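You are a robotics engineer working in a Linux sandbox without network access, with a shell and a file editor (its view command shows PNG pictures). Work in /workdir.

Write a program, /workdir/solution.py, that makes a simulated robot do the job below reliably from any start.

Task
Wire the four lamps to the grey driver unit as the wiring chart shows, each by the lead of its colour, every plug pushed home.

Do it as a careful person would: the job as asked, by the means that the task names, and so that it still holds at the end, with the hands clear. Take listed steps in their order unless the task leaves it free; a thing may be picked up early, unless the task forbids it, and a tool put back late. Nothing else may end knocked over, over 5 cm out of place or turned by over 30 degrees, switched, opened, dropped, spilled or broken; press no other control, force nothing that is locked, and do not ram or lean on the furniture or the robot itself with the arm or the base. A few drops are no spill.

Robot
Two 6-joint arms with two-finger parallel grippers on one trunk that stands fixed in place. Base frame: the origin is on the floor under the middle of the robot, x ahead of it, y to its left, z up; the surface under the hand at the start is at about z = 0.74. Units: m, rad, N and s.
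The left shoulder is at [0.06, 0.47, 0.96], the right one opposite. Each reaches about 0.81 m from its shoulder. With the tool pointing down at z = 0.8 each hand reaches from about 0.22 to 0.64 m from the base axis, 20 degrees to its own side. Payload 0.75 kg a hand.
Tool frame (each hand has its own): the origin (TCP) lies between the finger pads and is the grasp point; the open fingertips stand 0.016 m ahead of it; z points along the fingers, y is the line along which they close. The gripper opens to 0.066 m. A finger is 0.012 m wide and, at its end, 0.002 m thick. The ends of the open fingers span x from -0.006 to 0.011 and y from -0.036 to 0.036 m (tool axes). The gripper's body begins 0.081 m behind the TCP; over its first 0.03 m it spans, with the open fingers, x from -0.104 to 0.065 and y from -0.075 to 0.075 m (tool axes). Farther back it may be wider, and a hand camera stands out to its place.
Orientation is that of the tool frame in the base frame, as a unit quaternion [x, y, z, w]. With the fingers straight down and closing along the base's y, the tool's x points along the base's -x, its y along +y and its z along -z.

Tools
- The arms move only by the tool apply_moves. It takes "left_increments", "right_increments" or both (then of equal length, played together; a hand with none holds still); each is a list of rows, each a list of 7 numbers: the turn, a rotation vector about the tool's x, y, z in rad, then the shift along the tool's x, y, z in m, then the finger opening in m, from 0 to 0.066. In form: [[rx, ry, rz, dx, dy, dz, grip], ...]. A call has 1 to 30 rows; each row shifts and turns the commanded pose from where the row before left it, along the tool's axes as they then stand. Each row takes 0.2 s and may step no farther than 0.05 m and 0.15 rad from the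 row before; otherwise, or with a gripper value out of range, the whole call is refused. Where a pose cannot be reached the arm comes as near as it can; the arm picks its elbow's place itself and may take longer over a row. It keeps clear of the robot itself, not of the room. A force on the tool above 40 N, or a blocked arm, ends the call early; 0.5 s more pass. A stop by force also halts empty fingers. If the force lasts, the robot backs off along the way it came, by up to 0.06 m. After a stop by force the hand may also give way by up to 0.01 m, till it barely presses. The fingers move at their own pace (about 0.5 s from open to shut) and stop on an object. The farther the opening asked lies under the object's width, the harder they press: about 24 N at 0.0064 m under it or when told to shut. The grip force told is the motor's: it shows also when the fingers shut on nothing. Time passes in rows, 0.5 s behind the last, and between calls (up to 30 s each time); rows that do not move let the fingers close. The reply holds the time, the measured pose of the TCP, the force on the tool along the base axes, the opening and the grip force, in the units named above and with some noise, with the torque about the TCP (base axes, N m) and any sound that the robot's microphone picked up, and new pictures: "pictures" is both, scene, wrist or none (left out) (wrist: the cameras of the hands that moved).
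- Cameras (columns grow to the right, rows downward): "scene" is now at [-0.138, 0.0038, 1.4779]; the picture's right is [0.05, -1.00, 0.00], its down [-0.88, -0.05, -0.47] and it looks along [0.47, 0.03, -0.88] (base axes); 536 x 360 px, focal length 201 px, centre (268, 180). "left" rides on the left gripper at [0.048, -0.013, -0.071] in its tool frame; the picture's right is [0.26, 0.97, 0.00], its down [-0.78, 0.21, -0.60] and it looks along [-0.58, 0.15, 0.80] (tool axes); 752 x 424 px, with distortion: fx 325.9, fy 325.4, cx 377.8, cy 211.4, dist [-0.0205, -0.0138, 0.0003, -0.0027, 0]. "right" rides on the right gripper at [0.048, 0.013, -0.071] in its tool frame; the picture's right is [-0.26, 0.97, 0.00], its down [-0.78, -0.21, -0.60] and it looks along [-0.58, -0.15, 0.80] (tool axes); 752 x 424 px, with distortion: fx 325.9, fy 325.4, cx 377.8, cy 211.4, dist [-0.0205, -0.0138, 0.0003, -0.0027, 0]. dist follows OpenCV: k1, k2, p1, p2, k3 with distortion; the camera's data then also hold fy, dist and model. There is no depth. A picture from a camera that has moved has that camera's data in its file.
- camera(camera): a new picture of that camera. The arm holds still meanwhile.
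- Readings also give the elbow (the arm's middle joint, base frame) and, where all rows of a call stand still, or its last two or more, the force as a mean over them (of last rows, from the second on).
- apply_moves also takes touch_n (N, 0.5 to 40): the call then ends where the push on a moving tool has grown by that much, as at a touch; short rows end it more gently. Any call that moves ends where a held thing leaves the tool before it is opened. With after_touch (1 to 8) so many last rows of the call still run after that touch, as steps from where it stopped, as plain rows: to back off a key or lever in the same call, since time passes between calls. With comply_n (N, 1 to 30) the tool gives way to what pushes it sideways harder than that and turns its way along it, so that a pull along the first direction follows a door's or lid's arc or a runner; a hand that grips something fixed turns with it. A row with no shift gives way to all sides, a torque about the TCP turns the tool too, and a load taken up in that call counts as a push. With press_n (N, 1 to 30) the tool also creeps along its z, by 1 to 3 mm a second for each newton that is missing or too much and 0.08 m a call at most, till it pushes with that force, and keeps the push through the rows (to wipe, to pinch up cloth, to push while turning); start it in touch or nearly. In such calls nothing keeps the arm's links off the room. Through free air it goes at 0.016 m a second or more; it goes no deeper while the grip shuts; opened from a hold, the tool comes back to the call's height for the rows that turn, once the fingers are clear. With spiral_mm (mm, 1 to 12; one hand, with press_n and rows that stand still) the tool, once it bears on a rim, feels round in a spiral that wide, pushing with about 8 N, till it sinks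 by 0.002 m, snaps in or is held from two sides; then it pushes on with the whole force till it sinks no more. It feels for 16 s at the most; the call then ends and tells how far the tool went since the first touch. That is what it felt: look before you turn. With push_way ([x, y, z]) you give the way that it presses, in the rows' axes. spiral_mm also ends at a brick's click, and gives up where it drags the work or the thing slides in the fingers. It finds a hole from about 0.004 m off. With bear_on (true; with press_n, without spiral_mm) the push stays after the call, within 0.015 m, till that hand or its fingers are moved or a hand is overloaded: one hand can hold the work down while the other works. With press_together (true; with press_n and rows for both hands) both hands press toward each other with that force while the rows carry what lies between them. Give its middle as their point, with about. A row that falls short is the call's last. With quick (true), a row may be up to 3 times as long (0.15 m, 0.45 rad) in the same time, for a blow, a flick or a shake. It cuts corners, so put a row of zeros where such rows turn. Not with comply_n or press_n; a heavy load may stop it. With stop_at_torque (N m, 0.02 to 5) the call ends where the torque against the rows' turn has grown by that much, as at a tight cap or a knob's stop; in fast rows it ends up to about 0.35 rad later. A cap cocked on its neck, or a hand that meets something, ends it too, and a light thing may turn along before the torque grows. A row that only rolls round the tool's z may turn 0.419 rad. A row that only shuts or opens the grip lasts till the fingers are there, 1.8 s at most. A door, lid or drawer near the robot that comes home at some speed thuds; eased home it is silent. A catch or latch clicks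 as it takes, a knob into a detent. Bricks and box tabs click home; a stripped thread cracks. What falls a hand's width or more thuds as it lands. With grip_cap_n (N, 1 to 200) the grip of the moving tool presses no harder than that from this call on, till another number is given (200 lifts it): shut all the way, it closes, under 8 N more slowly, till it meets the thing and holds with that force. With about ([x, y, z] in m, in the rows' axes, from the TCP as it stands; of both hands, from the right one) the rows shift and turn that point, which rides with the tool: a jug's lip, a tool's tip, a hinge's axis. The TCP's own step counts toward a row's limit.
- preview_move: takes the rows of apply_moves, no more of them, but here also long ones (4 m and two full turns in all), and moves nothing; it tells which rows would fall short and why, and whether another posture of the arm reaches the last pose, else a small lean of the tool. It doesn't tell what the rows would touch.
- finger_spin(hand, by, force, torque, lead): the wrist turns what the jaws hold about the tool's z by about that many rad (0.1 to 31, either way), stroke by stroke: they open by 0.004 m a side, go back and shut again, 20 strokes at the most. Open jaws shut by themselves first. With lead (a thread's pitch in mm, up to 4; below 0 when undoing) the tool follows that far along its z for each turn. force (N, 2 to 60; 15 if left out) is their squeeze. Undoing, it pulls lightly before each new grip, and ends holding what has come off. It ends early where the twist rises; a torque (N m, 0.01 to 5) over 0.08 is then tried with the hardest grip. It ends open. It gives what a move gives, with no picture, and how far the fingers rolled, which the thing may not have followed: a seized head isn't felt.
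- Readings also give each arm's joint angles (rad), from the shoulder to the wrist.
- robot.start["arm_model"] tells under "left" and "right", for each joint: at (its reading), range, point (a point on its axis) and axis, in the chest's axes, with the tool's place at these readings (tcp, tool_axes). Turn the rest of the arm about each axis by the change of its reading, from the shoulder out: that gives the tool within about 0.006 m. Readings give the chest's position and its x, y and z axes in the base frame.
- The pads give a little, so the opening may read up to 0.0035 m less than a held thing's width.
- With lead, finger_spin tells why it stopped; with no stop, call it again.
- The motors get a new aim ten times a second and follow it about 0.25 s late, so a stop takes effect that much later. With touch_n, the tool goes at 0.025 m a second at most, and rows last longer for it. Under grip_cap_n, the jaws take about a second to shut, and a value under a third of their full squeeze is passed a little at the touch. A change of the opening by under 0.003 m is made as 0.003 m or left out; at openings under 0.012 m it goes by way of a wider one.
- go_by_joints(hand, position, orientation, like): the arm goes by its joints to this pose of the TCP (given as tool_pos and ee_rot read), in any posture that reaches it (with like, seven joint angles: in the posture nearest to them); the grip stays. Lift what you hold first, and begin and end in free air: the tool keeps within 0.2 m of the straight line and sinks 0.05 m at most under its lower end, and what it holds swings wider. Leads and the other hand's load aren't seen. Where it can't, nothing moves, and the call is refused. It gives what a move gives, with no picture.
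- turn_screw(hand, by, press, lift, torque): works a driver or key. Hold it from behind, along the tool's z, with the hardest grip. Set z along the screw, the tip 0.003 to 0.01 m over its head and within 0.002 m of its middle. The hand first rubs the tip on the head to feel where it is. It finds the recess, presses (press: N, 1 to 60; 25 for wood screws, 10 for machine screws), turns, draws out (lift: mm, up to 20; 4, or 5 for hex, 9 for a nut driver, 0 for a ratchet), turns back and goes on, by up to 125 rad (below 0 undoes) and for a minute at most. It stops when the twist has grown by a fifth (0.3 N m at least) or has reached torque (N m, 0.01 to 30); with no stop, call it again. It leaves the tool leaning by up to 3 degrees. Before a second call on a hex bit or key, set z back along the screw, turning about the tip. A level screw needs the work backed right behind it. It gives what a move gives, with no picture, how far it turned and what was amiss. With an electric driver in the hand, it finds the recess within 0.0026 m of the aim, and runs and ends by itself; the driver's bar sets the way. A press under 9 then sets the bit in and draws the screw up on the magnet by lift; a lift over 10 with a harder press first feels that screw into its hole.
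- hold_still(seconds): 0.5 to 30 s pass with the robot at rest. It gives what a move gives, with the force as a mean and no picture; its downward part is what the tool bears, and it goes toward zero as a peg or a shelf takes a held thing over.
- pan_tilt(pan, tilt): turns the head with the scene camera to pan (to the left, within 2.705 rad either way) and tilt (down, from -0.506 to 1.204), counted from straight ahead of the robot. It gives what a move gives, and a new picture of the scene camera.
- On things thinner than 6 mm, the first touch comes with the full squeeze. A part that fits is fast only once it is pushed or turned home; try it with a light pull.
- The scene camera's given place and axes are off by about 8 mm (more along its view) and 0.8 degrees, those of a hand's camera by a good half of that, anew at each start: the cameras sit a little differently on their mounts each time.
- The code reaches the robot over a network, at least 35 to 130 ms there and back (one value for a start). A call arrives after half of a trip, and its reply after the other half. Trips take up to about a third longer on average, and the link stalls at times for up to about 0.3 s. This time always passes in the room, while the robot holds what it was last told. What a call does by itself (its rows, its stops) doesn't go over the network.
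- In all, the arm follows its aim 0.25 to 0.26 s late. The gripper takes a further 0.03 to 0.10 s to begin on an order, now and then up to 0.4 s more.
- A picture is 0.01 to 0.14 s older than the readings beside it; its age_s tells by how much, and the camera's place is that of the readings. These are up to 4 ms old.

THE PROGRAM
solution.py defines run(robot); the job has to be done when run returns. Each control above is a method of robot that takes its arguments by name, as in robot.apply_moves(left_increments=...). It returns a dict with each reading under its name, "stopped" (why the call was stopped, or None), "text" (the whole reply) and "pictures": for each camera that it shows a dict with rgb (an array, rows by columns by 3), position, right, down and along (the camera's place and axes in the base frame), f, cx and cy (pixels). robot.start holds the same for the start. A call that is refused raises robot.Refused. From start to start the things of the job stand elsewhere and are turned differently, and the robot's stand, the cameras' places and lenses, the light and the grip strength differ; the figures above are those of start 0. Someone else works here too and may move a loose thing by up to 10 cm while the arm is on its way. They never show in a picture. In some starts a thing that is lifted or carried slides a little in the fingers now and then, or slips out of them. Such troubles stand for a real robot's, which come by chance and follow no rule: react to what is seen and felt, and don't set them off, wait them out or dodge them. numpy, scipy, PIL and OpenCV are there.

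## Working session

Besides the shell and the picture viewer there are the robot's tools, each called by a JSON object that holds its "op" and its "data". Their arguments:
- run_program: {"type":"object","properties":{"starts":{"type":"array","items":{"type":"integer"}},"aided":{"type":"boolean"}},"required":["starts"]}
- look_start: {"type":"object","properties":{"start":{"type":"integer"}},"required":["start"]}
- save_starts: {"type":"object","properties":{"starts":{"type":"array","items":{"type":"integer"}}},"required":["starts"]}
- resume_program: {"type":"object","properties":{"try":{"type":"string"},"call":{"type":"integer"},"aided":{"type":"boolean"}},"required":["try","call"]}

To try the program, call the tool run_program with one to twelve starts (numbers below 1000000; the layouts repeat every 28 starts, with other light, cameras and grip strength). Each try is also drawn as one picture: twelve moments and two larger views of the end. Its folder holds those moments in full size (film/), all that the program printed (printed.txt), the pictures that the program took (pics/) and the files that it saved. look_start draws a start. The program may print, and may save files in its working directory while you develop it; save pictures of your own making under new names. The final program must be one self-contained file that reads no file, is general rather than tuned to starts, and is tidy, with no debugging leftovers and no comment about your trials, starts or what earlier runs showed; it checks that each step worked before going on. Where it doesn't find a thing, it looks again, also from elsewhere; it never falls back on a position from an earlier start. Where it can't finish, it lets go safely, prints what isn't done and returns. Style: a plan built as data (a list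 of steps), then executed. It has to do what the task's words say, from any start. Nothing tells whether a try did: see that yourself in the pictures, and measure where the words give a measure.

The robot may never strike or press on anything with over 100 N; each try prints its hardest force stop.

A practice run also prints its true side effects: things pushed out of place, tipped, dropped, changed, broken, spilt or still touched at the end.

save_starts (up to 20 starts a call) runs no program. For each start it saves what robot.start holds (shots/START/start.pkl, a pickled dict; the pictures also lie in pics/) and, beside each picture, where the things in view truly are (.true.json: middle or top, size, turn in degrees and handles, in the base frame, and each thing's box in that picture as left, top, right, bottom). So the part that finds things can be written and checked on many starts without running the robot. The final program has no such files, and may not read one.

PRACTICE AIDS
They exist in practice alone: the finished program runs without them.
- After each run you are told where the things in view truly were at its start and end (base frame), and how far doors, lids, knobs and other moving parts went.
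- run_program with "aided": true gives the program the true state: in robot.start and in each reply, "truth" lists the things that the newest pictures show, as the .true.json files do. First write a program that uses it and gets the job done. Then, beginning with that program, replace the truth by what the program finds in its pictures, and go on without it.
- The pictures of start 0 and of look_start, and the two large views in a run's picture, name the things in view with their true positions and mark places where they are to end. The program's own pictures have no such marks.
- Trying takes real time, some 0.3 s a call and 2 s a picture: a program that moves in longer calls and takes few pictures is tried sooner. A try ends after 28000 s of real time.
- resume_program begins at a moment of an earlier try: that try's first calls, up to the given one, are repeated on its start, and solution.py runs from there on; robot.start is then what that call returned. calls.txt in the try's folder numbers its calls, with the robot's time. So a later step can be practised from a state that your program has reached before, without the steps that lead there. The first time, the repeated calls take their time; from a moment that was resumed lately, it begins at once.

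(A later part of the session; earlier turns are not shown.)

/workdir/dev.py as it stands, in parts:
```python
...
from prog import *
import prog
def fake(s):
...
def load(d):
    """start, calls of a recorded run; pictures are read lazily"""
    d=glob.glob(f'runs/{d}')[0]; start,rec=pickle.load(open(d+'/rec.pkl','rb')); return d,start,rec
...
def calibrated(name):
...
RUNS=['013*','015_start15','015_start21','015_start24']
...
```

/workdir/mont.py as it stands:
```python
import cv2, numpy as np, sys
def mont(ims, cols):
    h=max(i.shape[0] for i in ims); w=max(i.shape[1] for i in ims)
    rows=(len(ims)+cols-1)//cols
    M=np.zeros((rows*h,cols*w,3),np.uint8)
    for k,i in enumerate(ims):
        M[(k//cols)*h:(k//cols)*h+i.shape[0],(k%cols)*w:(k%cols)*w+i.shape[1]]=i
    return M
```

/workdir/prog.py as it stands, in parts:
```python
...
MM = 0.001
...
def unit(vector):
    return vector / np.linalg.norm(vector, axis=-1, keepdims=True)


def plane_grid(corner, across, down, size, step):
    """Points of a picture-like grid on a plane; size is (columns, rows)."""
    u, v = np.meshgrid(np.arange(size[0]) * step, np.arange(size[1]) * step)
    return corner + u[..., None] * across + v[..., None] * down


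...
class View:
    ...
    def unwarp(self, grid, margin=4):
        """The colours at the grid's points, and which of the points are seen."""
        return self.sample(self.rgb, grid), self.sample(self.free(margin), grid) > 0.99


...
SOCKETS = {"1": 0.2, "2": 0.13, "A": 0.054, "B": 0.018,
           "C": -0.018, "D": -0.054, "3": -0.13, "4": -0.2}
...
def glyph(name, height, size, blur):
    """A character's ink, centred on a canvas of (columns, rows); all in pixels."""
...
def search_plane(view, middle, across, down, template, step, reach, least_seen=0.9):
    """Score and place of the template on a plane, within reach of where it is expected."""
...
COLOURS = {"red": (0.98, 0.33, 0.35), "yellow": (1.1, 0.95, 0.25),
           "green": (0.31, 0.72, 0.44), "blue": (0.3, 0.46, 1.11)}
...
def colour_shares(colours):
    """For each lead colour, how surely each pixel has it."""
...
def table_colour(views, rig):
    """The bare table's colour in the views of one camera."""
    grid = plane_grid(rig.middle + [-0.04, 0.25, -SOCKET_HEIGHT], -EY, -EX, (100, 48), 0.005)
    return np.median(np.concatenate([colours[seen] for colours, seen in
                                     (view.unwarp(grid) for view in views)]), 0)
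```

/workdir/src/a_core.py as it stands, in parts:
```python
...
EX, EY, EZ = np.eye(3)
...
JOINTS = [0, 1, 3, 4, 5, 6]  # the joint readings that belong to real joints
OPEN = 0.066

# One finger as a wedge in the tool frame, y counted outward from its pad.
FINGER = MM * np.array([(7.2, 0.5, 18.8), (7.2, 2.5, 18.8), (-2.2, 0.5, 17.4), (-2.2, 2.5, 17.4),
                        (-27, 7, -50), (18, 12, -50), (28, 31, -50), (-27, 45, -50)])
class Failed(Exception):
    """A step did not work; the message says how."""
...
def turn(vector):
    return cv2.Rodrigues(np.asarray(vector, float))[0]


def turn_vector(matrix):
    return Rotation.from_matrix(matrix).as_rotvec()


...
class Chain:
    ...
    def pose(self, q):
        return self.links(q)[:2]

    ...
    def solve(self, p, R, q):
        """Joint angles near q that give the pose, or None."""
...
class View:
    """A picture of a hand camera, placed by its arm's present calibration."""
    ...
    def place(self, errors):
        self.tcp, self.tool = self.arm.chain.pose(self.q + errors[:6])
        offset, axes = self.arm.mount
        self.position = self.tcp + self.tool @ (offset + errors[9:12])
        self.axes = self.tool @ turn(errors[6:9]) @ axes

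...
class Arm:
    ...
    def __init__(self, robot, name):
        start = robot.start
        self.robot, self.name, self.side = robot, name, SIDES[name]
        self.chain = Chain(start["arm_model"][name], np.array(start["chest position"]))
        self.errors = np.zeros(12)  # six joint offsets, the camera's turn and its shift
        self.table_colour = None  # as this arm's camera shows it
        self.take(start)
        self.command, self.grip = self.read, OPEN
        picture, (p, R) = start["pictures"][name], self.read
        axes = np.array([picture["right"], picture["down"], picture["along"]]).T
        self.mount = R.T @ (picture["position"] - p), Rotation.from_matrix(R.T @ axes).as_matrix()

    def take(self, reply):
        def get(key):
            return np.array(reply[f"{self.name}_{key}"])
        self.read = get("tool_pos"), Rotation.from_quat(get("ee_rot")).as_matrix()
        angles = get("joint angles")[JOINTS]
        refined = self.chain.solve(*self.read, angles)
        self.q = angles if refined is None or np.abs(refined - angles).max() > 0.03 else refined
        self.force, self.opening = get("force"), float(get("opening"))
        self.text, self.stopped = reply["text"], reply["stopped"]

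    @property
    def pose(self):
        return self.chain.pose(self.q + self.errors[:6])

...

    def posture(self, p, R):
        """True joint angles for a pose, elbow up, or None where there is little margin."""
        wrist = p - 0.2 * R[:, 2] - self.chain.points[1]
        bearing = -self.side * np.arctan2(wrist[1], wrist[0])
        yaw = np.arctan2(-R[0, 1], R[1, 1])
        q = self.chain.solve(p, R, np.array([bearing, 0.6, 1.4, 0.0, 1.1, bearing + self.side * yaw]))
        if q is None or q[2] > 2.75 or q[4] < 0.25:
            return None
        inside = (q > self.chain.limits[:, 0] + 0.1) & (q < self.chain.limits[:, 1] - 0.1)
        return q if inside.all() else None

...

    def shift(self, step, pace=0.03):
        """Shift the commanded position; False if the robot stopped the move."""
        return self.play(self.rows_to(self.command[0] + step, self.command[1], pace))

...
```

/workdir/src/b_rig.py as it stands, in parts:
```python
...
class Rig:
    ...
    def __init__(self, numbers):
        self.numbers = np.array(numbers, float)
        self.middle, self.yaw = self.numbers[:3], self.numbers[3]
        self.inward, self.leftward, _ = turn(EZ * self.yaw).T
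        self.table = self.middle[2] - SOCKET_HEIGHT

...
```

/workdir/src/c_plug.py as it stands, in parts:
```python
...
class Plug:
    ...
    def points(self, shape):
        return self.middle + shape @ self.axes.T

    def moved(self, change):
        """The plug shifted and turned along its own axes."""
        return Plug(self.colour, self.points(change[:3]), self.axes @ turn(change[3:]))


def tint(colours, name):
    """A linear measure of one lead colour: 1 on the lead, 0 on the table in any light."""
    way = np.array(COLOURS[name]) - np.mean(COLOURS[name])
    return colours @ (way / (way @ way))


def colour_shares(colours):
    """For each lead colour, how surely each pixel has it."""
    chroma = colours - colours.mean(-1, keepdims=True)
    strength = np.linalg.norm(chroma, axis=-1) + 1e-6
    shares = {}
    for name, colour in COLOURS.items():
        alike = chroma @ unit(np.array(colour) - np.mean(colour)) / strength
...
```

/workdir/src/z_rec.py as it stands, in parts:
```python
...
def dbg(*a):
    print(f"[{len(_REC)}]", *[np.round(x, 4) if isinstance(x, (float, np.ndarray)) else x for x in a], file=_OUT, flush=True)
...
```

```bash
cd /workdir && cat > src/d_chart.py <<'E'


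# -------------------------------------------------------- the wiring chart

CHART_UP = unit(np.array([0.58, 0.0, 1.0]))
CHART_FOOT = np.array([0.1565, 0.0, 0.0185])  # from the middle of the sockets
CHART_ROWS = (0.215, 0.156, 0.098, 0.039)  # how far up the board each coloured bar lies


def read_chart(rig, views):
    """The lead colour that the chart gives each socket, or None if it is not all legible."""
    def character(names, place, height):
        scores = dict.fromkeys(names, 0.0)
        for name, view in itertools.product(names, views):
            if unit(place - view.position) @ view.axes[:, 2] > 0.6:
                ink = -glyph(name, height / MM, (round(1.05 * height / MM), round(1.4 * height / MM)), 0.9)
                score, _ = search_plane(view, place, -rig.leftward, -CHART_UP, ink, MM, 0.007)
                scores[name] = max(scores[name], score)
        best = max(scores, key=scores.get)
        dbg({k: round(v, 2) for k, v in scores.items()})
        return best if scores[best] > 0.7 else None

    def bar(place):
        grid = plane_grid(place + 0.07 * rig.leftward + 0.008 * CHART_UP, -rig.leftward, -CHART_UP, (70, 8), 2 * MM)
        amounts = dict.fromkeys(COLOURS, 0.0)
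        for view in views:
            colours, seen = view.unwarp(grid)
            for name, share in colour_shares(colours / view.arm.table_colour).items():
                amounts[name] += (share * seen).sum()
        best = max(amounts, key=amounts.get)
        dbg({k: round(float(v)) for k, v in amounts.items()})
        return best if amounts[best] > max(30, 0.7 * sum(amounts.values())) else None

    wiring = {}
    for rise in CHART_ROWS:
        middle = rig.middle + CHART_FOOT + rise * CHART_UP
        line = middle + 0.008 * CHART_UP
        colour = bar(middle)
        wiring[character("ABCD", line + 0.094 * rig.leftward, 0.0125)] = colour
        wiring[character("1234", line - 0.179 * rig.leftward, 0.017)] = colour
    return wiring if set(wiring) == set(SOCKETS) and set(wiring.values()) == set(COLOURS) else None
E
sed -i 's/^import prog$/import prog\nprog.dbg=print/' dev.py
cat > t14.py <<'E'
from dev import *
import time
for name in RUNS:
    A,V,rig=calibrated(name)
    vs=[v for v in V.values() if v.marks]
    for a in A.values(): a.table_colour=table_colour([v for v in vs if v.arm is a],rig)
    t=time.time(); print(name,len(vs),read_chart(rig,vs),time.time()-t)
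E
python t14.py
```

```text
{'red': 1803, 'yellow': 0, 'green': 0, 'blue': 0}
{'A': 0.95, 'B': 0.58, 'C': 0.43, 'D': 0.41}
{'1': 0.62, '2': 0.94, '3': 0.73, '4': 0.67}
{'red': 0, 'yellow': 2385, 'green': 0, 'blue': 0}
{'A': 0.65, 'B': 0.91, 'C': 0.6, 'D': 0.74}
{'1': 0.72, '2': 0.79, '3': 0.92, '4': 0.67}
{'red': 0, 'yellow': 0, 'green': 0, 'blue': 4586}
{'A': 0.49, 'B': 0.62, 'C': 0.91, 'D': 0.71}
{'1': 0.96, '2': 0.72, '3': 0.78, '4': 0.64}
{'red': 0, 'yellow': 0, 'green': 4288, 'blue': 0}
{'A': 0.48, 'B': 0.76, 'C': 0.8, 'D': 0.96}
{'1': 0.71, '2': 0.56, '3': 0.66, '4': 0.95}
013* 23 {'A': 'red', '2': 'red', 'B': 'yellow', '3': 'yellow', 'C': 'blue', '1': 'blue', 'D': 'green', '4': 'green'} 4.623891592025757
{'red': 2022, 'yellow': 0, 'green': 0, 'blue': 0}
{'A': 0.97, 'B': 0.58, 'C': 0.45, 'D': 0.43}
{'1': 0.59, '2': 0.94, '3': 0.73, '4': 0.63}
{'red': 0, 'yellow': 2452, 'green': 0, 'blue': 0}
{'A': 0.5, 'B': 0.94, 'C': 0.64, 'D': 0.76}
{'1': 0.64, '2': 0.81, '3': 0.9, '4': 0.62}
{'red': 0, 'yellow': 0, 'green': 0, 'blue': 5407}
{'A': 0.47, 'B': 0.61, 'C': 0.89, 'D': 0.71}
{'1': 0.95, '2': 0.77, '3': 0.79, '4': 0.64}
{'red': 0, 'yellow': 0, 'green': 4413, 'blue': 0}
{'A': 0.47, 'B': 0.77, 'C': 0.74, 'D': 0.95}
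{'1': 0.7, '2': 0.59, '3': 0.66, '4': 0.94}
015_start15 26 {'A': 'red', '2': 'red', 'B': 'yellow', '3': 'yellow', 'C': 'blue', '1': 'blue', 'D': 'green', '4': 'green'} 4.939645290374756
{'red': 2254, 'yellow': 0, 'green': 0, 'blue': 0}
{'A': 0.98, 'B': 0.59, 'C': 0.46, 'D': 0.42}
{'1': 0.67, '2': 0.92, '3': 0.72, '4': 0.67}
{'red': 0, 'yellow': 2370, 'green': 0, 'blue': 0}
{'A': 0.61, 'B': 0.94, 'C': 0.66, 'D': 0.78}
{'1': 0.76, '2': 0.81, '3': 0.92, '4': 0.68}
{'red': 0, 'yellow': 0, 'green': 0, 'blue': 5807}
{'A': 0.51, 'B': 0.61, 'C': 0.93, 'D': 0.74}
{'1': 0.96, '2': 0.79, '3': 0.81, '4': 0.68}
{'red': 0, 'yellow': 0, 'green': 4631, 'blue': 0}
{'A': 0.49, 'B': 0.79, 'C': 0.78, 'D': 0.96}
{'1': 0.72, '2': 0.62, '3': 0.67, '4': 0.94}
015_start21 26 {'A': 'red', '2': 'red', 'B': 'yellow', '3': 'yellow', 'C': 'blue', '1': 'blue', 'D': 'green', '4': 'green'} 4.779026985168457
{'red': 2391, 'yellow': 0, 'green': 0, 'blue': 0}
{'A': 0.97, 'B': 0.59, 'C': 0.0, 'D': 0.41}
{'1': 0.58, '2': 0.92, '3': 0.7, '4': 0.63}
{'red': 0, 'yellow': 2769, 'green': 0, 'blue': 0}
{'A': 0.5, 'B': 0.94, 'C': 0.64, 'D': 0.73}
{'1': 0.69, '2': 0.83, '3': 0.91, '4': 0.61}
{'red': 0, 'yellow': 0, 'green': 0, 'blue': 5790}
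{'A': 0.5, 'B': 0.62, 'C': 0.93, 'D': 0.73}
{'1': 0.95, '2': 0.74, '3': 0.78, '4': 0.67}
{'red': 0, 'yellow': 0, 'green': 4734, 'blue': 0}
{'A': 0.45, 'B': 0.78, 'C': 0.77, 'D': 0.96}
{'1': 0.7, '2': 0.56, '3': 0.65, '4': 0.94}
015_start24 26 {'A': 'red', '2': 'red', 'B': 'yellow', '3': 'yellow', 'C': 'blue', '1': 'blue', 'D': 'green', '4': 'green'} 4.785335063934326
```

```bash
cd /workdir && python - <<'E'
import re
s=open('src/a_core.py').read()
old=s[s.index('    def posture(self, p, R):'):s.index('    def shift(self')]
new='''    def stretch(self, p, R):
        """From the shoulder to where the wrist has to be for a pose."""
        return p - WRIST * R[:, 2] - self.chain.points[1]

    def posture(self, p, R):
        """True joint angles for a pose, elbow up, or None where there is little margin."""
        wrist = self.stretch(p, R)
        if np.linalg.norm(wrist) > REACH:
            return None
        bearing = -self.side * np.arctan2(wrist[1], wrist[0])
        yaw = np.arctan2(-R[0, 1], R[1, 1])
        q = self.chain.solve(p, R, np.array([bearing, 0.6, 1.4, 0.0, 1.1, bearing + self.side * yaw]))
        if q is None:
            return None
        q[5] = (q[5] + np.pi) % (2 * np.pi) - np.pi
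        inside = (q > self.chain.limits[:, 0] + 0.1) & (q < self.chain.limits[:, 1] - 0.1)
        return q if inside.all() and q[4] > 0.25 else None

    def rows_to(self, p, R, pace):
        """Rows that bring the commanded pose, as the motors count it, straight to p, R."""
        at, axes = self.command
        spin = turn_vector(axes.T @ R)
        count = int(np.ceil(max(np.linalg.norm(p - at) / pace, np.linalg.norm(spin) / 0.148, 1e-9)))
        rows = []
        for _ in range(count):
            rows.append([*(spin / count).tolist(), *(axes.T @ (p - at) / count).tolist(), self.grip])
            axes = axes @ turn(spin / count)
        self.command = p, R
        return rows

    def play(self, rows, **options):
        """Run rows and return the last reply; raises Failed if the robot broke them off."""
        for first in range(0, len(rows), 30):
            reply = self.robot.apply_moves(**{f"{self.name}_increments": rows[first:first + 30]}, **options)
            self.take(reply)
            self.heard += "".join(line for line in reply["text"].splitlines() if line.startswith("heard"))
            if reply["stopped"] or "out of reach" in reply["text"]:
                self.command = self.read
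                raise Failed(f"the {self.name} hand was stopped: {reply['stopped'] or 'out of reach'}")
        return reply

    def go(self, *poses, pace=0.035):
        """Move through the poses in straight lines, turning the way the joints would."""
        rows, q = [], self.q + self.errors[:6]
        for p, R in poses:
            at, goal = self.chain.pose(q)[0], self.posture(p, R)
            if goal is None:
                raise Failed(f"the {self.name} hand cannot reach {np.round(p, 3)}")
            count = int(max(np.linalg.norm(p - at) / pace, np.abs(goal - q).max() / 0.12)) + 1
            for share in np.arange(1, count + 1) / count:
                between = q + share * (goal - q)
                point, axes = at + share * (p - at), self.chain.pose(between)[1]
                wrist = self.stretch(point, axes)
                point -= unit(wrist) * max(0.0, np.linalg.norm(wrist) - REACH)
                straight = self.chain.solve(point, axes, between)
                rows += self.rows_to(*self.chain.pose((between if straight is None else straight)
                                                      - self.errors[:6]), 0.049)
            q = goal
        self.play(rows)

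'''
s=s.replace(old,new)
old=s[s.index('    def shift(self'):]
new='''    def shift(self, step, pace=0.02):
        """Shift the commanded position."""
        self.play(self.rows_to(self.command[0] + step, self.command[1], pace))

    def set_grip(self, opening):
        self.grip = opening
        self.play([[0.0] * 6 + [opening]] * 2)

    def look(self):
        return View(self, self.play([[0.0] * 6 + [self.grip]], pictures="wrist")["pictures"][self.name])
'''
s=s.replace(old,new)
s=s.replace('''        self.text, self.stopped = reply["text"], reply["stopped"]\n''','')
s=s.replace('''        self.take(start)\n''','''        self.heard = ""\n        self.take(start)\n''')
s=s.replace('OPEN = 0.066\n','OPEN = 0.066\nWRIST = 0.2  # behind the tool point\nREACH = 0.586  # of the wrist from the shoulder, short of a straight arm\n')
open('src/a_core.py','w').write(s)

s=open('src/b_rig.py').read()
s=s.replace('''        self.inward, self.leftward, _ = turn(EZ * self.yaw).T
''','''        self.axes = turn(EZ * self.yaw)
        self.inward, self.leftward, _ = self.axes.T
''')
open('src/b_rig.py','w').write(s)

s=open('src/c_plug.py').read()
s=s.replace('''        return Plug(self.colour, self.points(change[:3]), self.axes @ turn(change[3:]))
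''','''        return Plug(self.colour, self.points(change[:3]), self.axes @ turn(change[3:]))

    def in_tool(self, p, R):
        """The plug in the frame of a tool at this pose."""
        return Plug(self.colour, (self.middle - p) @ R, R.T @ self.axes, self.match)

    def in_room(self, p, R):
        """Where a held plug is when the tool has this pose."""
        return Plug(self.colour, p + R @ self.middle, R @ self.axes, self.match)

    def tool_pose(self, goal):
        """The tool pose that puts a held plug in the goal's place."""
        R = goal.axes @ self.axes.T
        return goal.middle - R @ self.middle, R
''')
open('src/c_plug.py','w').write(s)
s=open('src/d_chart.py').read()
s=s.replace("> 0.7 else","> 0.8 else")
s=''.join(l for l in s.splitlines(True) if 'dbg(' not in l)
open('src/d_chart.py','w').write(s)
E
grep -h -o "heard[^\"]\{0,60\}" -a runs/011_start0/log.pkl | head -3; python - <<'E'
import pickle
for e in pickle.load(open('/workdir/runs/011_start0/log.pkl','rb')):
    t=e[4]['text']
    if 'heard' in t: print(repr(t[-260:]))
E
```

```text
heard: snap
heard
heard: pop
"t joints allow a turn about the tool's z of: [4.189, -1.745]\nchest position: [-0.0004, 0.0002, 0.9601]\nchest axes: [[1.0, 0.0, 0.0003], [0.0, 1.0, -0.0001], [-0.0003, 0.0001, 1.0]]\nhead pan, tilt: [0.054, 1.084]\nheard: snap\nstops so far: 1, the hardest at 44 N"
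"1, -0.226, 1.001]\nleft joints allow a turn about the tool's z of: [4.363, -1.571]\nchest position: [0.0001, 0.0, 0.96]\nchest axes: [[1.0, 0.0, 0.0], [0.0, 1.0, 0.0], [0.0, 0.0, 1.0]]\nhead pan, tilt: [0.054, 1.084]\nheard: pop\nstops so far: 1, the hardest at 44 N"
```

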